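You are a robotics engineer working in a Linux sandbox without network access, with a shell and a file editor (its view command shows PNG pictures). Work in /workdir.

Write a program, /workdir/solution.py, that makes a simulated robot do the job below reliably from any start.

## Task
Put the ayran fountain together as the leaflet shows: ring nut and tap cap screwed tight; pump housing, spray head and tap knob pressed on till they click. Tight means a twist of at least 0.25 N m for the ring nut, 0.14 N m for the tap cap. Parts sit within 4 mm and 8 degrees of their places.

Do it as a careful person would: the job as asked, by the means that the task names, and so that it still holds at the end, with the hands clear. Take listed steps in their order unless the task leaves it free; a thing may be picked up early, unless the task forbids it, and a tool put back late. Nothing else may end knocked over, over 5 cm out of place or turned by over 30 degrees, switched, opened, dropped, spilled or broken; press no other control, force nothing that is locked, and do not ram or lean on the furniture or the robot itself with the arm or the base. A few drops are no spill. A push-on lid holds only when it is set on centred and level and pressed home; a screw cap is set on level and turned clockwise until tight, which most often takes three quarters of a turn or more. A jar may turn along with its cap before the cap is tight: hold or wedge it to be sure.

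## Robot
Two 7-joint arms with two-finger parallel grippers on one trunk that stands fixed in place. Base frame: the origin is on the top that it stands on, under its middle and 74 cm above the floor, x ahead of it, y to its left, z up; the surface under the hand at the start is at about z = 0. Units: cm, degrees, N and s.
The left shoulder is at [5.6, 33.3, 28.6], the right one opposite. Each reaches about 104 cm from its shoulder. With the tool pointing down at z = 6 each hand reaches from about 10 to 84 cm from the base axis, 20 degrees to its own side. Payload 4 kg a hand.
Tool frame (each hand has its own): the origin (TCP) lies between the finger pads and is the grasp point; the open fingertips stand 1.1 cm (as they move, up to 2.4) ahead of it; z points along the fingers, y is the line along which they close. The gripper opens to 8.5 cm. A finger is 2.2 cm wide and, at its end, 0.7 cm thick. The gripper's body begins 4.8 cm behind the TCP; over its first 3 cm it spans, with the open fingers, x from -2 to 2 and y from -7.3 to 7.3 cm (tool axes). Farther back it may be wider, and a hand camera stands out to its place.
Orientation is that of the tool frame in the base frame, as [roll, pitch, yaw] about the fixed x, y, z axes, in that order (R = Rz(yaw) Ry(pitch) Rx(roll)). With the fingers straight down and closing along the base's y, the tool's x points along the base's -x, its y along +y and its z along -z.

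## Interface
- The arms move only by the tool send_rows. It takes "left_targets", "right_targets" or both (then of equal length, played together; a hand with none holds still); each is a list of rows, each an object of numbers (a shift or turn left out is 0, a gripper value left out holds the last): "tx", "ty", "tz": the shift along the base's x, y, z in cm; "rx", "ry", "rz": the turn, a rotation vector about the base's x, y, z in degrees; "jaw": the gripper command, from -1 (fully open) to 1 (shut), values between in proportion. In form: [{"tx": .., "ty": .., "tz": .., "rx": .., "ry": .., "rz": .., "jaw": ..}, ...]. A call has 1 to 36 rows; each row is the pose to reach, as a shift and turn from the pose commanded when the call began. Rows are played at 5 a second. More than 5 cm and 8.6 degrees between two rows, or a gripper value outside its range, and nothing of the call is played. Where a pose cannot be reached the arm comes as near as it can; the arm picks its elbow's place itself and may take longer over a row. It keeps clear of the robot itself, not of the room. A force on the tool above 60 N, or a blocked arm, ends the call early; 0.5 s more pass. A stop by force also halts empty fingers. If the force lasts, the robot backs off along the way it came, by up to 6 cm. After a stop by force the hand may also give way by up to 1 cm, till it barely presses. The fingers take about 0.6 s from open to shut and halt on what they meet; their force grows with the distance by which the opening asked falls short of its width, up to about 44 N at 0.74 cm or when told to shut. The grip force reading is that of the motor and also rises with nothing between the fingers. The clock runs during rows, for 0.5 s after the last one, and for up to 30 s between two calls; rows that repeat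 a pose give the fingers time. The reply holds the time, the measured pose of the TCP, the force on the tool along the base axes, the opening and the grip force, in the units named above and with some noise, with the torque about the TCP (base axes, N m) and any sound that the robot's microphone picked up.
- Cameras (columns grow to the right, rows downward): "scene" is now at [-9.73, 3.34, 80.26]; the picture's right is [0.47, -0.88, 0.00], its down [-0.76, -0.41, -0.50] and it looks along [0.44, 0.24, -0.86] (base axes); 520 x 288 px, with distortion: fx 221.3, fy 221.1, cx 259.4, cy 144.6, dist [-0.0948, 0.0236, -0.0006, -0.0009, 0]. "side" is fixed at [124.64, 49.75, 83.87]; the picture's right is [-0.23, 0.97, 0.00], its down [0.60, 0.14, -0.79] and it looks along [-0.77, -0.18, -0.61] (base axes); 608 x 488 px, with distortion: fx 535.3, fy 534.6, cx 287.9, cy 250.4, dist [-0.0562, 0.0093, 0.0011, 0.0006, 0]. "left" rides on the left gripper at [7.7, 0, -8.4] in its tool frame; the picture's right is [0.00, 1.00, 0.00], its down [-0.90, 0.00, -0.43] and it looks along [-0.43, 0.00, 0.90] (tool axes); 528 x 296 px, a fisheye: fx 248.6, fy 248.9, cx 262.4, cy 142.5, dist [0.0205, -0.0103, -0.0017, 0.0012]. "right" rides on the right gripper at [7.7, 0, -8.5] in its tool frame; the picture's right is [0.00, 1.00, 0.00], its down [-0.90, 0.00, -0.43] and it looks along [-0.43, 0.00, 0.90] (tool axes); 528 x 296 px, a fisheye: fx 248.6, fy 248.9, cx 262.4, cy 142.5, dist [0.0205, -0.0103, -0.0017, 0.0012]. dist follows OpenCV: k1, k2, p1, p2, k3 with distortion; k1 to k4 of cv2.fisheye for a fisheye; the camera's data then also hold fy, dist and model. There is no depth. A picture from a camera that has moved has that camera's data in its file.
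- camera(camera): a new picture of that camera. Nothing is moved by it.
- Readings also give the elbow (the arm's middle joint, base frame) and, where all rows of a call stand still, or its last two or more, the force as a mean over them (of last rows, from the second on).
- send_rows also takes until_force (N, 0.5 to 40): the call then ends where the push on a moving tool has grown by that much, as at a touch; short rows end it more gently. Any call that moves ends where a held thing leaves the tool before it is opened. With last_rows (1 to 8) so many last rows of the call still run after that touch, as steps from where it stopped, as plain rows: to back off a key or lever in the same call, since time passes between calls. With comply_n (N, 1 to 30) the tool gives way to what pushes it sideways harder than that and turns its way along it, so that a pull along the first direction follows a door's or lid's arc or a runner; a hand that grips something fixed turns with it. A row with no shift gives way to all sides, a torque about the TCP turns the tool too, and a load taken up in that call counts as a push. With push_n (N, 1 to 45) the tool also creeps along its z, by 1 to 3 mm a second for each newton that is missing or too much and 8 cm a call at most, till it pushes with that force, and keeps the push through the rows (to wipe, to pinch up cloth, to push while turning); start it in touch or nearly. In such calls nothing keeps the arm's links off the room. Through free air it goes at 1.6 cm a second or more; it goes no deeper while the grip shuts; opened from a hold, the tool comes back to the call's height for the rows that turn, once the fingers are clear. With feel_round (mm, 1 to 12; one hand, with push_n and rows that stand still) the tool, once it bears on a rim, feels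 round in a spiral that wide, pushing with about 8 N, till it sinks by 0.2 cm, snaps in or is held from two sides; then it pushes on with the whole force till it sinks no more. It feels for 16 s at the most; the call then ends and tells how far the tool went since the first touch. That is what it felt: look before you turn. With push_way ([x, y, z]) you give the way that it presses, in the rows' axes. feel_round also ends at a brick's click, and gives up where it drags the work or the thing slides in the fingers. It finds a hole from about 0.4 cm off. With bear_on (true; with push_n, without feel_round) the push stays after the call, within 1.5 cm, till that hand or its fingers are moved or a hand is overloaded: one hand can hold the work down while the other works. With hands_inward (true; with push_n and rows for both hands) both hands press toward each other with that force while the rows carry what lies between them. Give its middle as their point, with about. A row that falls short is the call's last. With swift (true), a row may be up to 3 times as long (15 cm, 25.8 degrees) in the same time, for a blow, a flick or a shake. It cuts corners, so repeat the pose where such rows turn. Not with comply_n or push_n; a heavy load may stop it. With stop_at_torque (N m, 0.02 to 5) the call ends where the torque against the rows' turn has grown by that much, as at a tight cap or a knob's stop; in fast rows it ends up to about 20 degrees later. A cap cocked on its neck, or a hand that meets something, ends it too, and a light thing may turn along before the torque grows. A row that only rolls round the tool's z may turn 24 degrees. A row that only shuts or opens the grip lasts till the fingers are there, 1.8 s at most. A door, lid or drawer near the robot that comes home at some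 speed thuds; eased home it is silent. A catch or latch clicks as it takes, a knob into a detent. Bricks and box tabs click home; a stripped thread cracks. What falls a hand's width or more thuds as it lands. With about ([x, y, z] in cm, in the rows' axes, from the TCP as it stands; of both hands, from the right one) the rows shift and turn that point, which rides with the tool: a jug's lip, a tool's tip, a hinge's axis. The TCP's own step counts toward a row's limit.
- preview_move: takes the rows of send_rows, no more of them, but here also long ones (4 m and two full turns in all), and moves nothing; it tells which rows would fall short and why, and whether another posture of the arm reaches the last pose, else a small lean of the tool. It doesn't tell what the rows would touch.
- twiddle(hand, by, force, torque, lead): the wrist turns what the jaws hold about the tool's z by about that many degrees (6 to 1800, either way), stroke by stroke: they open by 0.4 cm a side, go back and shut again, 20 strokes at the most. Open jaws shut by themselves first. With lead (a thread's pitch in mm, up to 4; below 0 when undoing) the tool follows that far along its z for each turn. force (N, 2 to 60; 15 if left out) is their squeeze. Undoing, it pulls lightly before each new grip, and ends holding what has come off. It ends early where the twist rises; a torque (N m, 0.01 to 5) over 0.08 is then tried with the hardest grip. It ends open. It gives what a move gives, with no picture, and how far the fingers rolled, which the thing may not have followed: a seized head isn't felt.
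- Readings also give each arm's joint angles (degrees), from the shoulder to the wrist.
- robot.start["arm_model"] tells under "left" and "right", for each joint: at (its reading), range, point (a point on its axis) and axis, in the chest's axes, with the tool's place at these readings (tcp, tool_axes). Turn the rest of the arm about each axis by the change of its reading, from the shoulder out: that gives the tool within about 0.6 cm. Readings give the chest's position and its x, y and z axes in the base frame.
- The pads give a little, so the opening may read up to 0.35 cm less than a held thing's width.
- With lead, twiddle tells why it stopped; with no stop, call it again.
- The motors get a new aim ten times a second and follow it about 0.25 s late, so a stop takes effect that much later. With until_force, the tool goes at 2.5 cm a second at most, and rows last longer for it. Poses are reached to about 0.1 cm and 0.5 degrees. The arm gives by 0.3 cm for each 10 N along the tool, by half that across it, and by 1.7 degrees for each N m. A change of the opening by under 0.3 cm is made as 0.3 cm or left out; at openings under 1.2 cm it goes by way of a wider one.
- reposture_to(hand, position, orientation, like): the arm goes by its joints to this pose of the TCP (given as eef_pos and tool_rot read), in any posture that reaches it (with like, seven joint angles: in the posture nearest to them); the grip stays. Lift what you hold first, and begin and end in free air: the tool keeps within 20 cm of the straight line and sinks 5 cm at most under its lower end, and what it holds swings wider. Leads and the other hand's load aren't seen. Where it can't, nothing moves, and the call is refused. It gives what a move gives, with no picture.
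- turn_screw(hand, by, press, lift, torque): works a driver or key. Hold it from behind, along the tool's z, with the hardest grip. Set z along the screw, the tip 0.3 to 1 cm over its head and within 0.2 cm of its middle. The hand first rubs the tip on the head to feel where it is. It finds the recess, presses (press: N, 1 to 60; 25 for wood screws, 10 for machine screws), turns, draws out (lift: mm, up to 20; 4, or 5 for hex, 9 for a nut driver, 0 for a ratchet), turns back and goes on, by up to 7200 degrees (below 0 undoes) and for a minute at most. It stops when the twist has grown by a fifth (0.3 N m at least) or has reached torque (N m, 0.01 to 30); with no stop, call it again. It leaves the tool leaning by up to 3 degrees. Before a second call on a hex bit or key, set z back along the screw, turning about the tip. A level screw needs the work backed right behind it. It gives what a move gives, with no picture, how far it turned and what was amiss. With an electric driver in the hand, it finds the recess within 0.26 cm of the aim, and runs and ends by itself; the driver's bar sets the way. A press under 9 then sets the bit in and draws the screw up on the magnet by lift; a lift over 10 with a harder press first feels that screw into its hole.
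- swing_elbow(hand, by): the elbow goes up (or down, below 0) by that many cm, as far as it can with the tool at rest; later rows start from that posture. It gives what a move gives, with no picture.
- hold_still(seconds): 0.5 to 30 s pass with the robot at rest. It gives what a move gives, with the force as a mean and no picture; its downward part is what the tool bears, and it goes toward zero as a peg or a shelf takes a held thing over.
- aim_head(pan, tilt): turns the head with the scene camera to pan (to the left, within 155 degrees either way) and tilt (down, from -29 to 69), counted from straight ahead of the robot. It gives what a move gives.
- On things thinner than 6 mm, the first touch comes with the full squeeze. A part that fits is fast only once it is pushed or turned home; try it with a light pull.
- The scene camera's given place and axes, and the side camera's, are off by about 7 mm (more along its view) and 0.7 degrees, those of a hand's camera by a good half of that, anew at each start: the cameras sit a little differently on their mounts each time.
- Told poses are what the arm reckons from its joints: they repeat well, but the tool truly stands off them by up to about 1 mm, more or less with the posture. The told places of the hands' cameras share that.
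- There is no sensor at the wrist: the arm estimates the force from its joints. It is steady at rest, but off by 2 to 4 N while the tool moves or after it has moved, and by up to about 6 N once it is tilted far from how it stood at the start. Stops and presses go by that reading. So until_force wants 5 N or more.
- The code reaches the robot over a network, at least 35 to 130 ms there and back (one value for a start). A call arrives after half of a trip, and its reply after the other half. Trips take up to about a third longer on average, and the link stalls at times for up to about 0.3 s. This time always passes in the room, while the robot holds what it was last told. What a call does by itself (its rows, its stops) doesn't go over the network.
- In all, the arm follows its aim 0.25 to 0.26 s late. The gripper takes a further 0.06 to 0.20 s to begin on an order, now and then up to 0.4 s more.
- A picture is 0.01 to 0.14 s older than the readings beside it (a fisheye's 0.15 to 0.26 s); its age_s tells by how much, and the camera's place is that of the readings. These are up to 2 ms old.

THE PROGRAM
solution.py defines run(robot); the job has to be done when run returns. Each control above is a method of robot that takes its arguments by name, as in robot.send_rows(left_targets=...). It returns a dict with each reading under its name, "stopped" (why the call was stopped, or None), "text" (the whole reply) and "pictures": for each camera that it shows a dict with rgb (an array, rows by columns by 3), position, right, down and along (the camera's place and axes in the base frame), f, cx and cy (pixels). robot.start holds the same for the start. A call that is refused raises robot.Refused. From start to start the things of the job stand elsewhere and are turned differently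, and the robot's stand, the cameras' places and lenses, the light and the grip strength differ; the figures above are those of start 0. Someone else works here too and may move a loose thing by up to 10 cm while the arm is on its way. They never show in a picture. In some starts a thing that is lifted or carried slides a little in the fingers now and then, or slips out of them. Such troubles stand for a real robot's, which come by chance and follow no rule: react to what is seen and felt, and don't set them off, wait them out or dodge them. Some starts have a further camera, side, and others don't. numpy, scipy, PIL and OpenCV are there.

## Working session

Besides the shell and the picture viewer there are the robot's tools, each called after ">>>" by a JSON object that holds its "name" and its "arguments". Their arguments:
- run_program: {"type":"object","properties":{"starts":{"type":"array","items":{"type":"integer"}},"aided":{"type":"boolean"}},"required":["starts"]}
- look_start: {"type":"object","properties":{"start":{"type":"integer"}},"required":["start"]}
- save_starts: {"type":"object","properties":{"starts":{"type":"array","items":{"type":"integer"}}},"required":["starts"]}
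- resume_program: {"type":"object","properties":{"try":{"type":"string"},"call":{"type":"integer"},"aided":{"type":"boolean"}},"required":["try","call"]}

Start 0 reads:
clock: 0.0
left_eef_pos: [16.79, 66.33, 32.6]
left_tool_rot: [179.9, 0.0, -179.9]
left_contact_force: [0.0, 0.0, 0.0]
left_ft_torque: [0.0, 0.0, 0.0]
left_width: 8.53
left_grip_force: 0.1
left_joint angles: [-52.9, 5.6, 21.7, 97.4, -2.1, 77.3, -105.1]
left_elbow: [8.2, 36.79, 70.38]
right_eef_pos: [37.59, 1.94, 27.77]
right_tool_rot: [-180.0, 0.0, -180.0]
right_contact_force: [0.0, 0.0, 0.0]
right_ft_torque: [0.0, 0.0, 0.0]
right_width: 8.53
right_grip_force: 0.1
right_joint angles: [47.2, 23.6, -0.8, 81.9, 0.4, 74.5, 131.9]
right_elbow: [17.8, -21.01, 67.11]
chest position: [-0.0, -0.01, 28.58]
chest axes: [[1.0, -0.0002, 0.0], [0.0002, 1.0, 0.0], [0.0, 0.0, 1.0]]
head pan, tilt: [28.0, 59.8]
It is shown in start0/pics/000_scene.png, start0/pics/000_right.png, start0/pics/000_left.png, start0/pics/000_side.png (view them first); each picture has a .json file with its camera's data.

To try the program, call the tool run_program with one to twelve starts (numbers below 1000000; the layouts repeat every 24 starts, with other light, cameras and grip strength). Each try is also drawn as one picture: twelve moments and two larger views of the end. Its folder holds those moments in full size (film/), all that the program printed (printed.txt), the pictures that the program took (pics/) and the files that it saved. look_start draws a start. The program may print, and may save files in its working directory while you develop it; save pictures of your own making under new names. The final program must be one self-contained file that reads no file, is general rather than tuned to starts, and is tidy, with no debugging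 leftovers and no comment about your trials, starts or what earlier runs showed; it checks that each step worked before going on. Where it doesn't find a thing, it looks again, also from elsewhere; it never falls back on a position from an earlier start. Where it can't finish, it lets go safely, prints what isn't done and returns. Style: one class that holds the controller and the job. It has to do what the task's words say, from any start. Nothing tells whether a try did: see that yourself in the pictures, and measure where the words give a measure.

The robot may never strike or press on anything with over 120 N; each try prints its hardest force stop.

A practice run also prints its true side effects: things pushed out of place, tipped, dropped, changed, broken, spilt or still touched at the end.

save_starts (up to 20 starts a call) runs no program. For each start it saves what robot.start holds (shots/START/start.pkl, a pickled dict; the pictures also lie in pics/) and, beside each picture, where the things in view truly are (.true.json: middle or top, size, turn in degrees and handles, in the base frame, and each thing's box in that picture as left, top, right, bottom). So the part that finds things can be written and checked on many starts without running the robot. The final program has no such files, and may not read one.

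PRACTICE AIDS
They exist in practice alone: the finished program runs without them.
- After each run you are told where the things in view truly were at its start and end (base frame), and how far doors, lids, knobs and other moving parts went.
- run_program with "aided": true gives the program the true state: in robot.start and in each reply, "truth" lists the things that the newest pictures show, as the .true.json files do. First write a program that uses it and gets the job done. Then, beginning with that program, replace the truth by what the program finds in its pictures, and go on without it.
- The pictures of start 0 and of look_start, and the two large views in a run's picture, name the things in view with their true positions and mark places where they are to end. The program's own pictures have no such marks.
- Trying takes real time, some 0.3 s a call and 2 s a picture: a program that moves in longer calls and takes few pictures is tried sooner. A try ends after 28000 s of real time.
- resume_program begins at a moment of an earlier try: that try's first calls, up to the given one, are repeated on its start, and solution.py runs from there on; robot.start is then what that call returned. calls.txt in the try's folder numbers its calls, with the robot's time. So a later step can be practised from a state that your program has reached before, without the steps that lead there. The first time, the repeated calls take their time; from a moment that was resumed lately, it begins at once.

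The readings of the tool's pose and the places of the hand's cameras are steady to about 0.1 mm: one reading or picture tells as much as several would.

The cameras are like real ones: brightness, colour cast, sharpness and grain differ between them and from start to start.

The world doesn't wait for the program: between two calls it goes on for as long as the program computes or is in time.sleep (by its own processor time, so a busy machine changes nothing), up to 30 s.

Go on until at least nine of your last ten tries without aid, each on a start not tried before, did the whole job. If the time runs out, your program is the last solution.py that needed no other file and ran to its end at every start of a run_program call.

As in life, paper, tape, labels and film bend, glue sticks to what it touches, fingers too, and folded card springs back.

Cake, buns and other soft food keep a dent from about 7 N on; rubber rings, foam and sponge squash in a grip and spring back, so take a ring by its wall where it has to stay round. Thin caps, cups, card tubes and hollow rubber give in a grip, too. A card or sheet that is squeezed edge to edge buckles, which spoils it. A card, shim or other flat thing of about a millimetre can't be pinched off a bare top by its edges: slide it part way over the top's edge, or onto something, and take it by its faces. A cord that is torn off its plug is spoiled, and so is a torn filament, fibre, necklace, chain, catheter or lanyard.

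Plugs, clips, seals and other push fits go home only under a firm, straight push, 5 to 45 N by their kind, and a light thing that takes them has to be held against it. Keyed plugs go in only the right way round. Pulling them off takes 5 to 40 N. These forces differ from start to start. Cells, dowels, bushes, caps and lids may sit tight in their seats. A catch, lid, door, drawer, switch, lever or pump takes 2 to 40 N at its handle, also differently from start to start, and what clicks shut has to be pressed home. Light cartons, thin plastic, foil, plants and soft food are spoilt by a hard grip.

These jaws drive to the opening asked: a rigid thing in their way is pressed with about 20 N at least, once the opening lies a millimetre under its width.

```bash
cd /workdir; ls -laR . | head -60; cat start0/pics/*.json; nproc; free -g; python3 -c "import cv2, scipy, numpy; print(cv2.__version__, scipy.__version__, numpy.__version__)"; python3 --version
```

```text
.:
total 16
drwxr-xr-x  4 agent agent 4096 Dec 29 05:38 .
drwxr-xr-x 22 root  root  4096 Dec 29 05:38 ..
drwxr-xr-x  2 agent agent 4096 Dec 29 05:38 pics
drwxr-xr-x  3 agent agent 4096 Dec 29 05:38 start0

./pics:
total 8
drwxr-xr-x 2 agent agent 4096 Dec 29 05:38 .
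drwxr-xr-x 4 agent agent 4096 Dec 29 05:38 ..

./start0:
total 12
drwxr-xr-x 3 agent agent 4096 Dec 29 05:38 .
drwxr-xr-x 4 agent agent 4096 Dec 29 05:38 ..
drwxr-xr-x 2 agent agent 4096 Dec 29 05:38 pics

./start0/pics:
total 1116
drwxr-xr-x 2 agent agent   4096 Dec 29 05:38 .
drwxr-xr-x 3 agent agent   4096 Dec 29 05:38 ..
-rw-r--r-- 1 agent agent    268 Jan  1  1970 000_left.json
-rw-r--r-- 1 agent agent 218581 Jan  1  1970 000_left.png
-rw-r--r-- 1 agent agent    264 Jan  1  1970 000_right.json
-rw-r--r-- 1 agent agent 221617 Jan  1  1970 000_right.png
-rw-r--r-- 1 agent agent    272 Jan  1  1970 000_scene.json
-rw-r--r-- 1 agent agent 240138 Jan  1  1970 000_scene.png
-rw-r--r-- 1 agent agent    274 Jan  1  1970 000_side.json
-rw-r--r-- 1 agent agent 426397 Jan  1  1970 000_side.png
{"position": [9.03, 66.3, 41.07], "right": [-0.0016, 1.0, 0.0036], "down": [0.9029, -0.0001, 0.4299], "along": [0.4299, 0.0039, -0.9029], "f": 248.6, "cx": 262.4, "cy": 142.5, "fy": 248.9, "dist": [0.0205, -0.0103, -0.0017, 0.0012], "model": "fisheye", "age_s": 0.217}{"position": [30.0, 1.93, 36.23], "right": [0.0006, 1.0, 0.0014], "down": [0.903, -0.0012, 0.4298], "along": [0.4298, 0.001, -0.903], "f": 248.6, "cx": 262.4, "cy": 142.5, "fy": 248.9, "dist": [0.0205, -0.0103, -0.0017, 0.0012], "model": "fisheye", "age_s": 0.212}{"position": [-9.73, 3.34, 80.26], "right": [0.4692, -0.8831, 0.0], "down": [-0.763, -0.4054, -0.5035], "along": [0.4447, 0.2363, -0.864], "f": 221.3, "cx": 259.4, "cy": 144.6, "fy": 221.1, "dist": [-0.0948, 0.0236, -0.0006, -0.0009, 0], "model": "radial", "age_s": 0.039}{"position": [124.64, 49.75, 83.87], "right": [-0.2284, 0.9736, 0.0], "down": [0.5977, 0.1402, -0.7894], "along": [-0.7685, -0.1803, -0.6139], "f": 535.3, "cx": 287.9, "cy": 250.4, "fy": 534.6, "dist":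 [-0.0562, 0.0093, 0.0011, 0.0006, 0], "model": "radial", "age_s": 0.065}2
               total        used        free      shared  buff/cache   available
Mem:               3           0           3           0           0           3
Swap:              0           0           0
4.12.0 1.16.1 2.3.5
Python 3.13.15
```

View /workdir/start0/pics/000_scene.png

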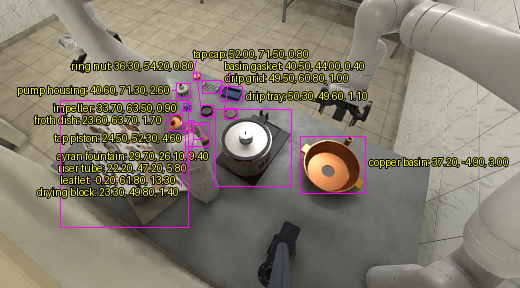

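View /workdir/start0/pics/000_right.png

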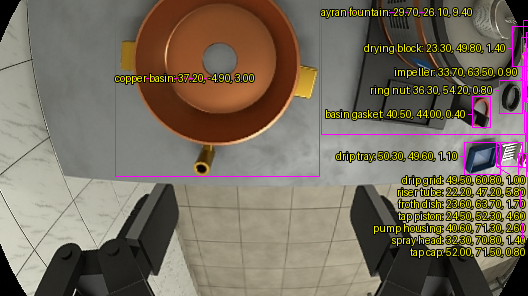

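View /workdir/start0/pics/000_left.png

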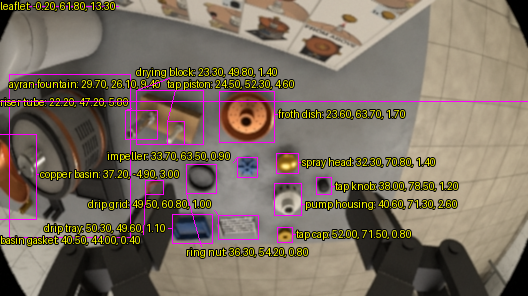

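View /workdir/start0/pics/000_side.png

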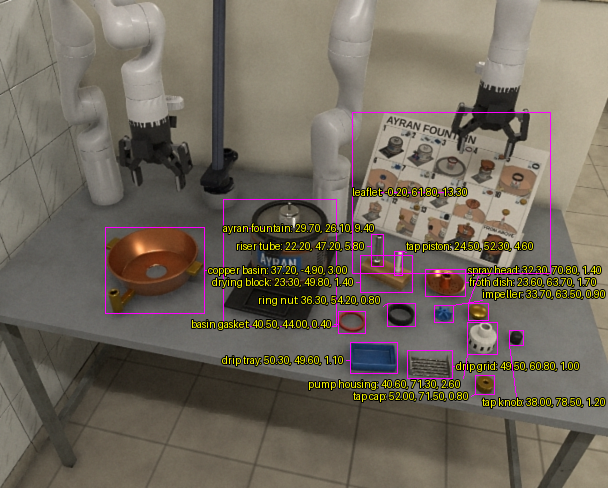

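>>> {"name": "save_starts", "arguments": {"starts": [0,1,2,3,4,5,6,7,8,9,10,11]}}

```text
shots/0: start.pkl, pics/000_scene.true.json, pics/000_right.true.json, pics/000_left.true.json, pics/000_side.true.json
shots/1: start.pkl, pics/000_scene.true.json, pics/000_right.true.json, pics/000_left.true.json, pics/000_side.true.json
shots/2: start.pkl, pics/000_scene.true.json, pics/000_right.true.json, pics/000_left.true.json, pics/000_side.true.json
shots/3: start.pkl, pics/000_scene.true.json, pics/000_right.true.json, pics/000_left.true.json, pics/000_side.true.json
shots/4: start.pkl, pics/000_scene.true.json, pics/000_right.true.json, pics/000_left.true.json, pics/000_side.true.json
shots/5: start.pkl, pics/000_scene.true.json, pics/000_right.true.json, pics/000_left.true.json, pics/000_side.true.json
shots/6: start.pkl, pics/000_scene.true.json, pics/000_right.true.json, pics/000_left.true.json, pics/000_side.true.json
shots/7: start.pkl, pics/000_scene.true.json, pics/000_right.true.json, pics/000_left.true.json, pics/000_side.true.json
shots/8: start.pkl, pics/000_scene.true.json, pics/000_right.true.json, pics/000_left.true.json, pics/000_side.true.json
shots/9: start.pkl, pics/000_scene.true.json, pics/000_right.true.json, pics/000_left.true.json, pics/000_side.true.json
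shots/10: start.pkl, pics/000_scene.true.json, pics/000_right.true.json, pics/000_left.true.json, pics/000_side.true.json
shots/11: start.pkl, pics/000_scene.true.json, pics/000_right.true.json, pics/000_left.true.json, pics/000_side.true.json
```

```bash
cd /workdir; ls -R shots | head -40; cat shots/0/pics/*side.true.json
```

```text
shots:
0
1
10
11
2
3
4
5
6
7
8
9

shots/0:
pics
start.pkl

shots/0/pics:
000_left.json
000_left.png
000_left.true.json
000_right.json
000_right.png
000_right.true.json
000_scene.json
000_scene.png
000_scene.true.json
000_side.json
000_side.png
000_side.true.json

shots/1:
pics
start.pkl

shots/1/pics:
000_left.json
000_left.png
000_left.true.json
{"time_s": 0.0, "things": [{"name": "ayran fountain", "centre": [29.7, 26.1, 9.4], "size": [19.0, 28.0, 18.7], "yaw": 85.0, "tilt": 0, "foot_top_z": [0.0, 18.7], "box": [223, 199, 336, 326]}, {"name": "drip tray", "centre": [50.3, 49.6, 1.1], "size": [9.0, 5.6, 2.2], "yaw": 100.0, "tilt": 0, "foot_top_z": [0.0, 2.2], "box": [350, 342, 397, 373]}, {"name": "drip grid", "centre": [49.5, 60.8, 1.0], "size": [8.1, 4.6, 2.0], "yaw": 97.0, "tilt": 0, "foot_top_z": [0.0, 2.0], "box": [407, 350, 452, 378]}, {"name": "basin gasket", "centre": [40.5, 44.0, 0.4], "size": [5.8, 5.8, 0.8], "yaw": 79.0, "tilt": 0, "foot_top_z": [0.0, 0.8], "box": [338, 311, 365, 333]}, {"name": "copper basin", "centre": [37.2, -4.9, 3.0], "size": [25.6, 26.6, 6.0], "yaw": 80.0, "tilt": 0, "foot_top_z": [0.0, 6.0], "box": [105, 227, 204, 313]}, {"name": "impeller", "centre": [33.7, 63.5, 0.9], "size": [3.8, 3.8, 1.7], "yaw": 87.0, "tilt": 0, "foot_top_z": [0.0, 1.7], "box": [434, 305, 453, 322]}, {"name": "riser tube", "centre": [22.2, 47.2, 5.8], "size": [2.6, 2.6, 10.5], "yaw": 67.0, "tilt": 0, "foot_top_z": [0.5, 11.0], "box":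 [371, 234, 383, 266]}, {"name": "froth dish", "centre": [23.6, 63.7, 1.7], "size": [9.2, 9.2, 3.4], "yaw": 87.0, "tilt": 0, "foot_top_z": [0.0, 3.4], "box": [425, 269, 465, 296]}, {"name": "tap piston", "centre": [24.5, 52.3, 4.6], "size": [1.4, 1.4, 8.2], "yaw": 67.0, "tilt": 0, "foot_top_z": [0.5, 8.7], "box": [394, 251, 402, 275]}, {"name": "ring nut", "centre": [36.3, 54.2, 0.8], "size": [5.9, 5.9, 1.5], "yaw": 124.0, "tilt": 0, "foot_top_z": [0.0, 1.5], "box": [387, 303, 415, 326]}, {"name": "pump housing", "centre": [40.6, 71.3, 2.6], "size": [5.4, 5.4, 5.2], "yaw": 89.0, "tilt": 0, "foot_top_z": [0.0, 5.3], "box": [467, 322, 497, 354]}, {"name": "spray head", "centre": [32.3, 70.8, 1.4], "size": [4.0, 4.0, 2.7], "yaw": 92.0, "tilt": 0, "foot_top_z": [0.0, 2.7], "box": [468, 303, 488, 320]}, {"name": "tap cap", "centre": [52.0, 71.5, 0.8], "size": [3.3, 3.3, 1.6], "yaw": 64.0, "tilt": 0, "foot_top_z": [0.0, 1.6], "box": [475, 375, 494, 394]}, {"name": "tap knob", "centre": [38.0, 78.5, 1.2], "size": [2.4, 2.4, 2.4], "yaw": 82.0, "tilt": 0, "foot_top_z": [0.0, 2.4], "box": [509, 330, 523, 345]}, {"name": "leaflet", "centre": [-0.2, 61.8, 13.3], "size": [42.0, 19.3, 26.5], "yaw": 72.0, "tilt": 0, "foot_top_z": [0.0, 26.5], "box": [352, 112, 550, 273]}, {"name": "drying block", "centre": [23.3, 49.8, 1.4], "size": [11.0, 5.0, 2.7], "yaw": 67.0, "tilt": 0, "foot_top_z": [0.0, 2.7], "box": [360, 255, 412, 292]}]}
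```

```bash
cd /workdir; mkdir -p tmp; cat > tmp/a.py <<'E'
import pickle, json, cv2, numpy as np
s=pickle.load(open('shots/0/start.pkl','rb'))
for k,v in s.items():
    if k=='pictures':
        for c,p in v.items(): print(c,{a:(b if a!='rgb' else b.shape) for a,b in p.items()})
    else: print(k,':',v)
for c in ['side','scene','left','right']:
    im=cv2.imread(f'shots/0/pics/000_{c}.png')
    cv2.imwrite(f'tmp/{c}.png',cv2.resize(im,None,fx=2.5,fy=2.5,interpolation=cv2.INTER_CUBIC))
E
python3 tmp/a.py
```

```text
stopped : None
text : clock: 0.0
left_eef_pos: [16.79, 66.33, 32.6]
left_tool_rot: [179.9, 0.0, -179.9]
left_contact_force: [0.0, 0.0, 0.0]
left_ft_torque: [0.0, 0.0, 0.0]
left_width: 8.53
left_grip_force: 0.1
left_joint angles: [-52.9, 5.6, 21.7, 97.4, -2.1, 77.3, -105.1]
left_elbow: [8.2, 36.79, 70.38]
right_eef_pos: [37.59, 1.94, 27.77]
right_tool_rot: [-180.0, 0.0, -180.0]
right_contact_force: [0.0, 0.0, 0.0]
right_ft_torque: [0.0, 0.0, 0.0]
right_width: 8.53
right_grip_force: 0.1
right_joint angles: [47.2, 23.6, -0.8, 81.9, 0.4, 74.5, 131.9]
right_elbow: [17.8, -21.01, 67.11]
chest position: [-0.0, -0.01, 28.58]
chest axes: [[1.0, -0.0002, 0.0], [0.0002, 1.0, 0.0], [0.0, 0.0, 1.0]]
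head pan, tilt: [28.0, 59.8]
clock : 0.0
left_eef_pos : [16.79, 66.33, 32.6]
left_tool_rot : [179.9, 0.0, -179.9]
left_contact_force : [0.0, 0.0, 0.0]
left_ft_torque : [0.0, 0.0, 0.0]
left_width : 8.53
left_grip_force : 0.1
left_joint angles : [-52.9, 5.6, 21.7, 97.4, -2.1, 77.3, -105.1]
left_elbow : [8.2, 36.79, 70.38]
right_eef_pos : [37.59, 1.94, 27.77]
right_tool_rot : [-180.0, 0.0, -180.0]
right_contact_force : [0.0, 0.0, 0.0]
right_ft_torque : [0.0, 0.0, 0.0]
right_width : 8.53
right_grip_force : 0.1
right_joint angles : [47.2, 23.6, -0.8, 81.9, 0.4, 74.5, 131.9]
right_elbow : [17.8, -21.01, 67.11]
chest position : [-0.0, -0.01, 28.58]
chest axes : [[1.0, -0.0002, 0.0], [0.0002, 1.0, 0.0], [0.0, 0.0, 1.0]]
head pan, tilt : [28.0, 59.8]
scene {'position': array([-9.73,  3.34, 80.26]), 'right': array([ 0.4692, -0.8831,  0.    ]), 'down': array([-0.763 , -0.4054, -0.5035]), 'along': array([ 0.4447,  0.2363, -0.864 ]), 'f': 221.3, 'cx': 259.4, 'cy': 144.6, 'fy': 221.1, 'dist': array([-0.0948,  0.0236, -0.0006, -0.0009,  0.    ]), 'model': 'radial', 'age_s': 0.039, 'rgb': (288, 520, 3)}
right {'position': array([30.  ,  1.93, 36.23]), 'right': array([6.0e-04, 1.0e+00, 1.4e-03]), 'down': array([ 0.903 , -0.0012,  0.4298]), 'along': array([ 0.4298,  0.001 , -0.903 ]), 'f': 248.6, 'cx': 262.4, 'cy': 142.5, 'fy': 248.9, 'dist': array([ 0.0205, -0.0103, -0.0017,  0.0012]), 'model': 'fisheye', 'age_s': 0.212, 'rgb': (296, 528, 3)}
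left {'position': array([ 9.03, 66.3 , 41.07]), 'right': array([-0.0016,  1.    ,  0.0036]), 'down': array([ 9.029e-01, -1.000e-04,  4.299e-01]), 'along': array([ 0.4299,  0.0039, -0.9029]), 'f': 248.6, 'cx': 262.4, 'cy': 142.5, 'fy': 248.9, 'dist': array([ 0.0205, -0.0103, -0.0017,  0.0012]), 'model': 'fisheye', 'age_s': 0.217, 'rgb': (296, 528, 3)}
side {'position': array([124.64,  49.75,  83.87]), 'right': array([-0.2284,  0.9736,  0.    ]), 'down': array([ 0.5977,  0.1402, -0.7894]), 'along': array([-0.7685, -0.1803, -0.6139]), 'f': 535.3, 'cx': 287.9, 'cy': 250.4, 'fy': 534.6, 'dist': array([-0.0562,  0.0093,  0.0011,  0.0006,  0.    ]), 'model': 'radial', 'age_s': 0.065, 'rgb': (488, 608, 3)}
arm_model : {'left': {'at': [-52.86, 5.62, 21.75, 97.37, -2.12, 77.31, -105.15], 'range': [[-175.0, 175.0], [-126.0, 126.0], [-175.0, 175.0], [2.0, 145.0], [-175.0, 175.0], [-117.0, 117.0], [-175.0, 175.0]], 'point': [[6.0, 33.0, -12.83], [5.57, 33.32, 0.0], [6.31, 35.35, 20.94], [8.17, 36.83, 41.85], [14.06, 56.3, 37.29], [16.75, 66.28, 34.98], [16.77, 66.31, 18.24]], 'axis': [[0.0, 0.0, -1.0], [-0.7971, 0.6038, 0.0], [0.0592, 0.0781, 0.9952], [-0.963, 0.2669, 0.0363], [0.253, 0.9426, -0.2179], [-0.9658, 0.2593, 0.0002], [0.0003, 0.0018, -1.0]], 'slides': [False, False, False, False, False, False, False], 'tcp': [16.78, 66.33, 4.03], 'tool_axes': [[-1.0, -0.0021, -0.0003], [-0.0021, 1.0, 0.0018], [0.0003, 0.0018, -1.0]]}, 'right': {'at': [47.18, 23.6, -0.83, 81.93, 0.36, 74.47, 131.94], 'range': [[-175.0, 175.0], [-126.0, 126.0], [-175.0, 175.0], [2.0, 145.0], [-175.0, 175.0], [-117.0, 117.0], [-175.0, 175.0]], 'point': [[6.0, -33.0, -12.83], [6.39, -33.37, 0.0], [12.59, -27.62, 19.28], [17.84, -21.02, 38.56], [30.79, -5.66, 32.99], [37.6, 1.95, 30.15], [37.59, 1.95, 13.41]],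 'axis': [[0.0, 0.0, 1.0], [-0.7335, 0.6796, 0.0], [-0.2721, -0.2937, -0.9164], [-0.7425, 0.6698, 0.0058], [-0.6442, -0.7164, 0.2677], [-0.7436, 0.6686, -0.0003], [-0.0002, 0.0002, 1.0]], 'slides': [False, False, False, False, False, False, False], 'tcp': [37.6, 1.95, -0.8], 'tool_axes': [[-1.0, 0.0003, -0.0002], [0.0003, 1.0, -0.0002], [0.0002, -0.0002, -1.0]]}}
```

View /workdir/tmp/side.png

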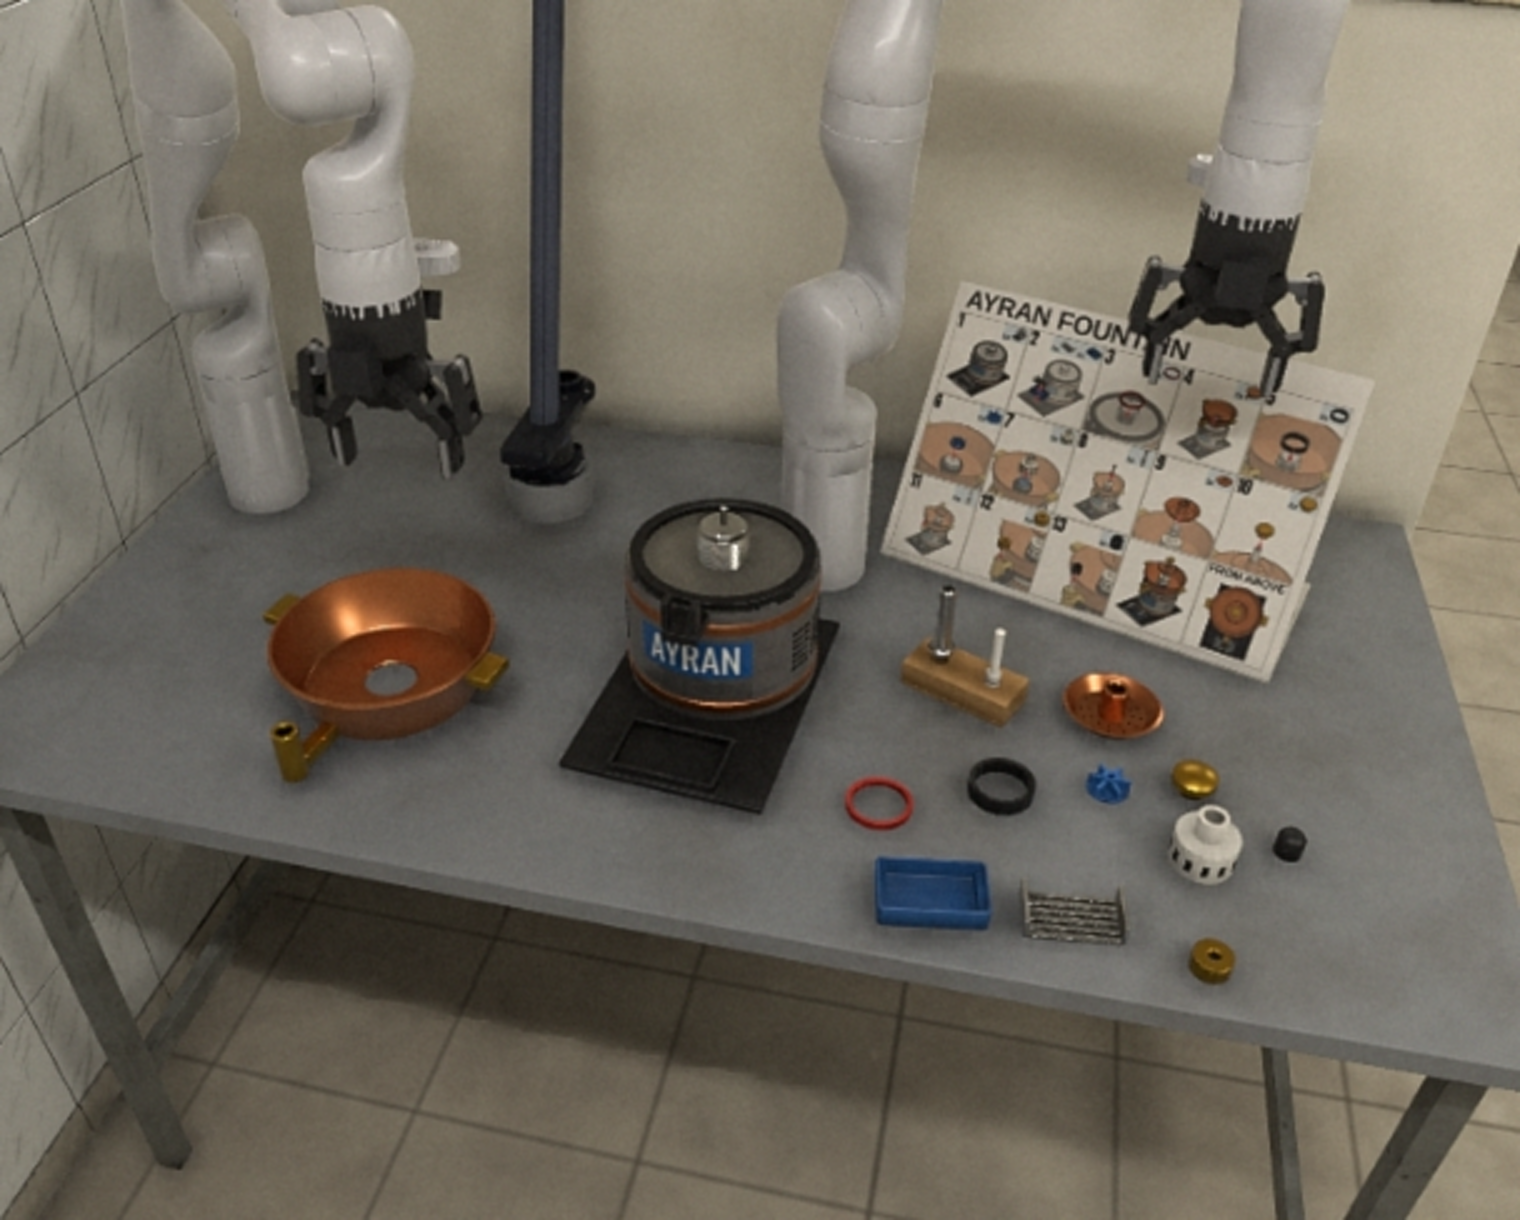

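>>> {"name": "save_starts", "arguments": {"starts": [12,13,14,15,16,17,18,19,20,21,22,23]}}

```text
shots/12: start.pkl, pics/000_scene.true.json, pics/000_right.true.json, pics/000_left.true.json, pics/000_side.true.json
shots/13: start.pkl, pics/000_scene.true.json, pics/000_right.true.json, pics/000_left.true.json, pics/000_side.true.json
shots/14: start.pkl, pics/000_scene.true.json, pics/000_right.true.json, pics/000_left.true.json, pics/000_side.true.json
shots/15: start.pkl, pics/000_scene.true.json, pics/000_right.true.json, pics/000_left.true.json, pics/000_side.true.json
shots/16: start.pkl, pics/000_scene.true.json, pics/000_right.true.json, pics/000_left.true.json, pics/000_side.true.json
shots/17: start.pkl, pics/000_scene.true.json, pics/000_right.true.json, pics/000_left.true.json, pics/000_side.true.json
shots/18: start.pkl, pics/000_scene.true.json, pics/000_right.true.json, pics/000_left.true.json, pics/000_side.true.json
shots/19: start.pkl, pics/000_scene.true.json, pics/000_right.true.json, pics/000_left.true.json, pics/000_side.true.json
shots/20: start.pkl, pics/000_scene.true.json, pics/000_right.true.json, pics/000_left.true.json, pics/000_side.true.json
shots/21: start.pkl, pics/000_scene.true.json, pics/000_right.true.json, pics/000_left.true.json, pics/000_side.true.json
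shots/22: start.pkl, pics/000_scene.true.json, pics/000_right.true.json, pics/000_left.true.json, pics/000_side.true.json
shots/23: start.pkl, pics/000_scene.true.json, pics/000_right.true.json, pics/000_left.true.json, pics/000_side.true.json
```

```bash
cd /workdir; cat > tmp/b.py <<'E'
import pickle, json, cv2, numpy as np, glob
names=None
for i in range(24):
    T={}
    for f in glob.glob(f'shots/{i}/pics/*.true.json'):
        for t in json.load(open(f))['things']: T[t['name']]=t
    s=pickle.load(open(f'shots/{i}/start.pkl','rb'))
    print('== ',i, list(s['pictures']), s['left_eef_pos'], s['right_eef_pos'], s['head pan, tilt'], s['chest position'])
    for n in sorted(T):
        t=T[n]; print('   ',n.ljust(15),t['centre'],t['size'],t['yaw'],t['tilt'],{k:v for k,v in t.items() if k not in('name','centre','size','yaw','tilt','box','foot_top_z')} or '')
E
python3 tmp/b.py > tmp/all.txt; head -120 tmp/all.txt; grep == tmp/all.txt
```

```text
==  0 ['scene', 'right', 'left', 'side'] [16.79, 66.33, 32.6] [37.59, 1.94, 27.77] [28.0, 59.8] [-0.0, -0.01, 28.58]
    ayran fountain  [29.7, 26.1, 9.4] [19.0, 28.0, 18.7] 85.0 0 
    basin gasket    [40.5, 44.0, 0.4] [5.8, 5.8, 0.8] 79.0 0 
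    copper basin    [37.2, -4.9, 3.0] [25.6, 26.6, 6.0] 80.0 0 
    drip grid       [49.5, 60.8, 1.0] [8.1, 4.6, 2.0] 97.0 0 
    drip tray       [50.3, 49.6, 1.1] [9.0, 5.6, 2.2] 100.0 0 
    drying block    [23.3, 49.8, 1.4] [11.0, 5.0, 2.7] 67.0 0 
    froth dish      [23.6, 63.7, 1.7] [9.2, 9.2, 3.4] 87.0 0 
    impeller        [33.7, 63.5, 0.9] [3.8, 3.8, 1.7] 87.0 0 
    leaflet         [-0.2, 61.8, 13.3] [42.0, 19.3, 26.5] 72.0 0 
    pump housing    [40.6, 71.3, 2.6] [5.4, 5.4, 5.2] 89.0 0 
    ring nut        [36.3, 54.2, 0.8] [5.9, 5.9, 1.5] 124.0 0 
    riser tube      [22.2, 47.2, 5.8] [2.6, 2.6, 10.5] 67.0 0 
    spray head      [32.3, 70.8, 1.4] [4.0, 4.0, 2.7] 92.0 0 
    tap cap         [52.0, 71.5, 0.8] [3.3, 3.3, 1.6] 64.0 0 
    tap knob        [38.0, 78.5, 1.2] [2.4, 2.4, 2.4] 82.0 0 
    tap piston      [24.5, 52.3, 4.6] [1.4, 1.4, 8.2] 67.0 0 
==  1 ['scene', 'right', 'left', 'side'] [17.17, 66.2, 38.45] [37.45, 4.13, 31.7] [25.4, 61.6] [-0.0, 0.01, 28.59]
    ayran fountain  [28.7, 25.4, 9.4] [19.0, 28.0, 18.7] 90.0 0 
    basin gasket    [39.2, 41.4, 0.4] [5.8, 5.8, 0.8] 81.0 0 
    copper basin    [32.4, -4.7, 3.0] [25.6, 26.6, 6.0] 111.0 0 
    drip grid       [47.8, 57.4, 1.0] [8.1, 4.6, 2.0] 105.0 0 
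    drip tray       [48.4, 44.6, 1.1] [9.0, 5.6, 2.2] 89.0 0 
    drying block    [31.0, 48.3, 1.4] [11.0, 5.0, 2.7] 99.0 0 
    froth dish      [23.8, 60.9, 1.7] [9.2, 9.2, 3.4] 83.0 0 
    impeller        [34.4, 63.4, 0.9] [3.8, 3.8, 1.7] 90.0 0 
    leaflet         [2.4, 62.1, 13.3] [42.0, 19.3, 26.5] 89.0 0 
    pump housing    [40.2, 71.7, 2.6] [5.4, 5.4, 5.2] 84.0 0 
    ring nut        [39.5, 54.9, 0.8] [5.9, 5.9, 1.5] 89.0 0 
    riser tube      [31.4, 45.5, 5.8] [2.6, 2.6, 10.5] 99.0 0 
    spray head      [31.9, 74.3, 1.4] [4.0, 4.0, 2.7] 127.0 0 
    tap cap         [48.9, 69.9, 0.8] [3.3, 3.3, 1.6] 86.0 0 
    tap knob        [50.1, 78.9, 1.2] [2.4, 2.4, 2.4] 110.0 0 
    tap piston      [30.5, 51.1, 4.6] [1.4, 1.4, 8.2] 99.0 0 
==  2 ['scene', 'right', 'left', 'side'] [39.71, 45.51, 38.13] [37.36, 5.06, 27.78] [21.9, 60.0] [-0.01, 0.01, 28.58]
    ayran fountain  [31.5, 24.7, 9.4] [19.0, 28.0, 18.7] 85.0 0 
    basin gasket    [37.1, 42.3, 0.4] [5.8, 5.8, 0.8] 110.0 0 
    copper basin    [33.1, -2.5, 3.0] [25.6, 26.6, 6.0] 81.0 0 
    drip grid       [50.1, 57.6, 1.0] [8.1, 4.6, 2.0] 78.0 0 
    drip tray       [49.1, 46.3, 1.1] [9.0, 5.6, 2.2] 93.0 0 
    drying block    [25.9, 46.1, 1.4] [11.0, 5.0, 2.7] 64.0 0 
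    froth dish      [28.3, 62.7, 1.7] [9.2, 9.2, 3.4] 96.0 0 
    impeller        [41.6, 64.7, 0.9] [3.8, 3.8, 1.7] 83.0 0 
    pump housing    [37.9, 71.9, 2.6] [5.4, 5.4, 5.2] 94.0 0 
    ring nut        [39.2, 55.1, 0.8] [5.9, 5.9, 1.5] 115.0 0 
    riser tube      [24.6, 43.5, 5.8] [2.6, 2.6, 10.5] 64.0 0 
    spray head      [27.4, 76.5, 1.4] [4.0, 4.0, 2.7] 67.0 0 
    tap cap         [50.7, 66.5, 0.8] [3.3, 3.3, 1.6] 89.0 0 
    tap knob        [46.8, 75.4, 1.2] [2.4, 2.4, 2.4] 125.0 0 
    tap piston      [27.1, 48.6, 4.6] [1.4, 1.4, 8.2] 64.0 0 
==  3 ['scene', 'right', 'left', 'side'] [17.2, 66.13, 35.74] [37.65, 1.05, 33.59] [19.6, 60.1] [-0.0, -0.01, 28.59]
    ayran fountain  [34.4, 27.6, 9.4] [19.0, 28.0, 18.7] 88.0 0 
    basin gasket    [40.7, 43.1, 0.4] [5.8, 5.8, 0.8] 100.0 0 
    copper basin    [32.1, -4.7, 3.0] [25.6, 26.6, 6.0] 99.0 0 
    drip grid       [48.4, 60.0, 1.0] [8.1, 4.6, 2.0] 120.0 0 
    drip tray       [50.4, 46.4, 1.1] [9.0, 5.6, 2.2] 80.0 0 
    drying block    [29.0, 47.4, 1.4] [11.0, 5.0, 2.7] 106.0 0 
    froth dish      [25.4, 62.9, 1.7] [9.2, 9.2, 3.4] 86.0 0 
    impeller        [39.8, 60.6, 0.9] [3.8, 3.8, 1.7] 102.0 0 
    leaflet         [3.8, 61.2, 13.3] [42.0, 19.3, 26.5] 91.0 0 
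    pump housing    [35.2, 71.8, 2.6] [5.4, 5.4, 5.2] 94.0 0 
    ring nut        [38.8, 53.1, 0.8] [5.9, 5.9, 1.5] 93.0 0 
    riser tube      [29.7, 44.7, 5.8] [2.6, 2.6, 10.5] 106.0 0 
    spray head      [25.4, 76.2, 1.4] [4.0, 4.0, 2.7] 123.0 0 
    tap cap         [50.5, 70.3, 0.8] [3.3, 3.3, 1.6] 81.0 0 
    tap knob        [43.8, 68.0, 1.2] [2.4, 2.4, 2.4] 97.0 0 
    tap piston      [28.2, 50.1, 4.6] [1.4, 1.4, 8.2] 106.0 0 
==  4 ['scene', 'right', 'left', 'side'] [17.0, 66.22, 39.18] [37.59, 2.08, 34.55] [21.6, 59.8] [-0.01, -0.01, 28.57]
    ayran fountain  [37.7, 25.5, 9.4] [19.0, 28.0, 18.7] 94.0 0 
    basin gasket    [38.0, 46.7, 0.4] [5.8, 5.8, 0.8] 110.0 0 
    copper basin    [34.0, -5.5, 3.0] [25.6, 26.6, 6.0] 64.0 0 
    drip grid       [49.9, 58.0, 1.0] [8.1, 4.6, 2.0] 108.0 0 
    drip tray       [48.2, 43.5, 1.1] [9.0, 5.6, 2.2] 105.0 0 
    drying block    [25.6, 44.5, 1.4] [11.0, 5.0, 2.7] 78.0 0 
    froth dish      [28.3, 61.5, 1.7] [9.2, 9.2, 3.4] 107.0 0 
    impeller        [39.1, 65.1, 0.9] [3.8, 3.8, 1.7] 70.0 0 
    leaflet         [3.2, 63.2, 13.3] [42.0, 19.3, 26.5] 81.0 0 
    pump housing    [40.5, 73.3, 2.6] [5.4, 5.4, 5.2] 87.0 0 
    ring nut        [39.7, 55.4, 0.8] [5.9, 5.9, 1.5] 89.0 0 
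    riser tube      [25.0, 41.8, 5.8] [2.6, 2.6, 10.5] 78.0 0 
    spray head      [27.6, 76.2, 1.4] [4.0, 4.0, 2.7] 77.0 0 
    tap cap         [46.9, 68.0, 0.8] [3.3, 3.3, 1.6] 78.0 0 
    tap knob        [33.9, 81.2, 1.2] [2.4, 2.4, 2.4] 120.0 0 
    tap piston      [26.2, 47.2, 4.6] [1.4, 1.4, 8.2] 78.0 0 
==  5 ['scene', 'right', 'left', 'side'] [16.96, 66.25, 37.89] [37.62, 0.86, 33.57] [21.2, 59.9] [0.01, 0.0, 28.59]
    ayran fountain  [29.5, 25.5, 9.4] [19.0, 28.0, 18.7] 87.0 0 
    basin gasket    [40.1, 41.2, 0.4] [5.8, 5.8, 0.8] 102.0 0 
    copper basin    [37.1, -4.7, 3.0] [25.6, 26.6, 6.0] 107.0 0 
    drip grid       [50.6, 56.6, 1.0] [8.1, 4.6, 2.0] 77.0 0 
    drip tray       [51.1, 41.5, 1.1] [9.0, 5.6, 2.2] 91.0 0 
    drying block    [30.1, 46.9, 1.4] [11.0, 5.0, 2.7] 79.0 0 
    froth dish      [28.0, 60.1, 1.7] [9.2, 9.2, 3.4] 94.0 0 
    impeller        [37.9, 64.0, 0.9] [3.8, 3.8, 1.7] 91.0 0 
    leaflet         [4.5, 64.0, 13.3] [42.0, 19.3, 26.5] 109.0 0 
    pump housing    [38.7, 71.2, 2.6] [5.4, 5.4, 5.2] 86.0 0 
    ring nut        [39.2, 53.8, 0.8] [5.9, 5.9, 1.5] 106.0 0 
    riser tube      [29.6, 44.1, 5.8] [2.6, 2.6, 10.5] 79.0 0 
    spray head      [31.0, 75.6, 1.4] [4.0, 4.0, 2.7] 71.0 0 
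    tap cap         [48.4, 68.2, 0.8] [3.3, 3.3, 1.6] 105.0 0 
    tap knob        [41.0, 77.7, 1.2] [2.4, 2.4, 2.4] 81.0 0 
    tap piston      [30.6, 49.6, 4.6] [1.4, 1.4, 8.2] 79.0 0 
==  6 ['scene', 'right', 'left', 'side'] [37.15, 48.0, 37.7] [37.56, 2.81, 27.77] [13.3, 62.9] [0.0, -0.02, 28.59]
    ayran fountain  [30.9, 2.8, 9.4] [19.0, 28.0, 18.7] 90.0 0 
    basin gasket    [29.6, 23.6, 0.4] [5.8, 5.8, 0.8] 81.0 0 
    copper basin    [29.1, -24.4, 3.0] [25.6, 26.6, 6.0] 84.0 0 
    drip grid       [40.4, 37.0, 1.0] [8.1, 4.6, 2.0] 95.0 0 
    drip tray       [39.5, 20.7, 1.1] [9.0, 5.6, 2.2] 88.0 0 
    drying block    [6.8, 16.4, 1.4] [11.0, 5.0, 2.7] 79.0 0 
    froth dish      [17.6, 30.5, 1.7] [9.2, 9.2, 3.4] 83.0 0 
    impeller        [22.1, 41.9, 0.9] [3.8, 3.8, 1.7] 115.0 0 
    pump housing    [21.6, 49.9, 2.6] [5.4, 5.4, 5.2] 93.0 0 
    ring nut        [29.5, 32.9, 0.8] [5.9, 5.9, 1.5] 82.0 0 
    riser tube      [6.3, 13.6, 5.8] [2.6, 2.6, 10.5] 79.0 0 
    spray head      [6.1, 41.9, 1.4] [4.0, 4.0, 2.7] 116.0 0 
    tap cap         [41.3, 49.7, 0.8] [3.3, 3.3, 1.6] 80.0 0 
    tap knob        [35.5, 55.3, 1.2] [2.4, 2.4, 2.4] 72.0 0 
    tap piston      [7.3, 19.2, 4.6] [1.4, 1.4, 8.2] 79.0 0 
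==  7 ['scene', 'right', 'left', 'side'] [16.9, 66.23, 31.56] [36.93, 6.77, 40.35] [27.8, 59.2] [0.01, -0.0, 28.58]
    ayran fountain  [27.6, 27.9, 9.4] [19.0, 28.0, 18.7] 97.0 0 
    basin gasket    [38.8, 45.9, 0.4] [5.8, 5.8, 0.8] 81.0 0 
==  0 ['scene', 'right', 'left', 'side'] [16.79, 66.33, 32.6] [37.59, 1.94, 27.77] [28.0, 59.8] [-0.0, -0.01, 28.58]
==  1 ['scene', 'right', 'left', 'side'] [17.17, 66.2, 38.45] [37.45, 4.13, 31.7] [25.4, 61.6] [-0.0, 0.01, 28.59]
==  2 ['scene', 'right', 'left', 'side'] [39.71, 45.51, 38.13] [37.36, 5.06, 27.78] [21.9, 60.0] [-0.01, 0.01, 28.58]
==  3 ['scene', 'right', 'left', 'side'] [17.2, 66.13, 35.74] [37.65, 1.05, 33.59] [19.6, 60.1] [-0.0, -0.01, 28.59]
==  4 ['scene', 'right', 'left', 'side'] [17.0, 66.22, 39.18] [37.59, 2.08, 34.55] [21.6, 59.8] [-0.01, -0.01, 28.57]
==  5 ['scene', 'right', 'left', 'side'] [16.96, 66.25, 37.89] [37.62, 0.86, 33.57] [21.2, 59.9] [0.01, 0.0, 28.59]
==  6 ['scene', 'right', 'left', 'side'] [37.15, 48.0, 37.7] [37.56, 2.81, 27.77] [13.3, 62.9] [0.0, -0.02, 28.59]
==  7 ['scene', 'right', 'left', 'side'] [16.9, 66.23, 31.56] [36.93, 6.77, 40.35] [27.8, 59.2] [0.01, -0.0, 28.58]
==  8 ['scene', 'right', 'left', 'side'] [42.37, 52.0, 37.24] [37.58, 1.18, 32.27] [24.1, 60.0] [-0.01, 0.01, 28.56]
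==  9 ['scene', 'right', 'left', 'side'] [16.91, 66.27, 31.76] [36.98, 6.96, 37.71] [28.5, 61.1] [0.02, 0.01, 28.58]
==  10 ['scene', 'right', 'left', 'side'] [40.5, 47.9, 39.97] [37.58, 1.9, 27.82] [21.2, 60.0] [0.01, 0.0, 28.58]
==  11 ['scene', 'right', 'left', 'side'] [38.97, 49.12, 37.32] [37.51, 1.36, 38.06] [24.8, 67.1] [0.01, 0.0, 28.58]
==  12 ['scene', 'right', 'left', 'side'] [38.08, 49.76, 40.5] [37.63, 1.16, 31.6] [21.7, 60.7] [0.02, 0.01, 28.59]
==  13 ['scene', 'right', 'left', 'side'] [17.09, 66.2, 37.42] [37.45, 2.75, 32.9] [22.1, 58.8] [0.01, 0.02, 28.59]
==  14 ['scene', 'right', 'left', 'side'] [36.27, 51.13, 38.46] [37.35, 4.6, 35.7] [39.8, 61.3] [-0.0, 0.0, 28.59]
==  15 ['scene', 'right', 'left', 'side'] [16.96, 66.24, 32.35] [37.32, 4.65, 35.35] [21.2, 62.9] [0.02, -0.01, 28.57]
==  16 ['scene', 'right', 'left', 'side'] [37.7, 51.52, 37.4] [37.6, 0.61, 35.57] [20.1, 60.6] [0.01, -0.0, 28.59]
==  17 ['scene', 'right', 'left', 'side'] [43.28, 55.12, 31.4] [37.15, 5.77, 27.73] [34.5, 54.6] [0.01, 0.01, 28.57]
==  18 ['scene', 'right', 'left', 'side'] [38.19, 49.73, 37.06] [37.04, 6.71, 38.6] [23.2, 59.6] [-0.0, 0.02, 28.58]
==  19 ['scene', 'right', 'left', 'side'] [34.65, 49.27, 37.48] [37.55, 2.35, 27.75] [27.5, 57.1] [0.01, 0.01, 28.57]
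==  20 ['scene', 'right', 'left', 'side'] [17.05, 66.21, 38.4] [37.63, 0.12, 35.82] [35.1, 66.3] [0.01, -0.02, 28.57]
==  21 ['scene', 'right', 'left', 'side'] [41.24, 47.23, 36.53] [37.61, 0.61, 32.47] [25.1, 59.9] [-0.01, -0.0, 28.58]
==  22 ['scene', 'right', 'left', 'side'] [16.97, 66.27, 37.18] [37.44, 3.94, 36.02] [18.4, 60.8] [-0.0, 0.0, 28.58]
==  23 ['scene', 'right', 'left', 'side'] [41.19, 44.3, 38.91] [37.5, 2.52, 34.07] [23.0, 57.7] [-0.01, -0.0, 28.58]
```

```bash
cd /workdir; cat > tmp/c.py <<'E'
import cv2, numpy as np
for k in range(2):
    ims=[cv2.imread(f'shots/{i}/pics/000_scene.png') for i in range(12*k,12*k+12)]
    ims=[cv2.resize(i,(520,288)) for i in ims]
    for j,i in enumerate(ims): cv2.putText(i,str(12*k+j),(5,20),0,0.7,(0,255,255),2)
    cv2.imwrite(f'tmp/m{k}.png',np.vstack([np.hstack(ims[r*3:r*3+3]) for r in range(4)]))
E
python3 tmp/c.py
```

```text
(no output)
```

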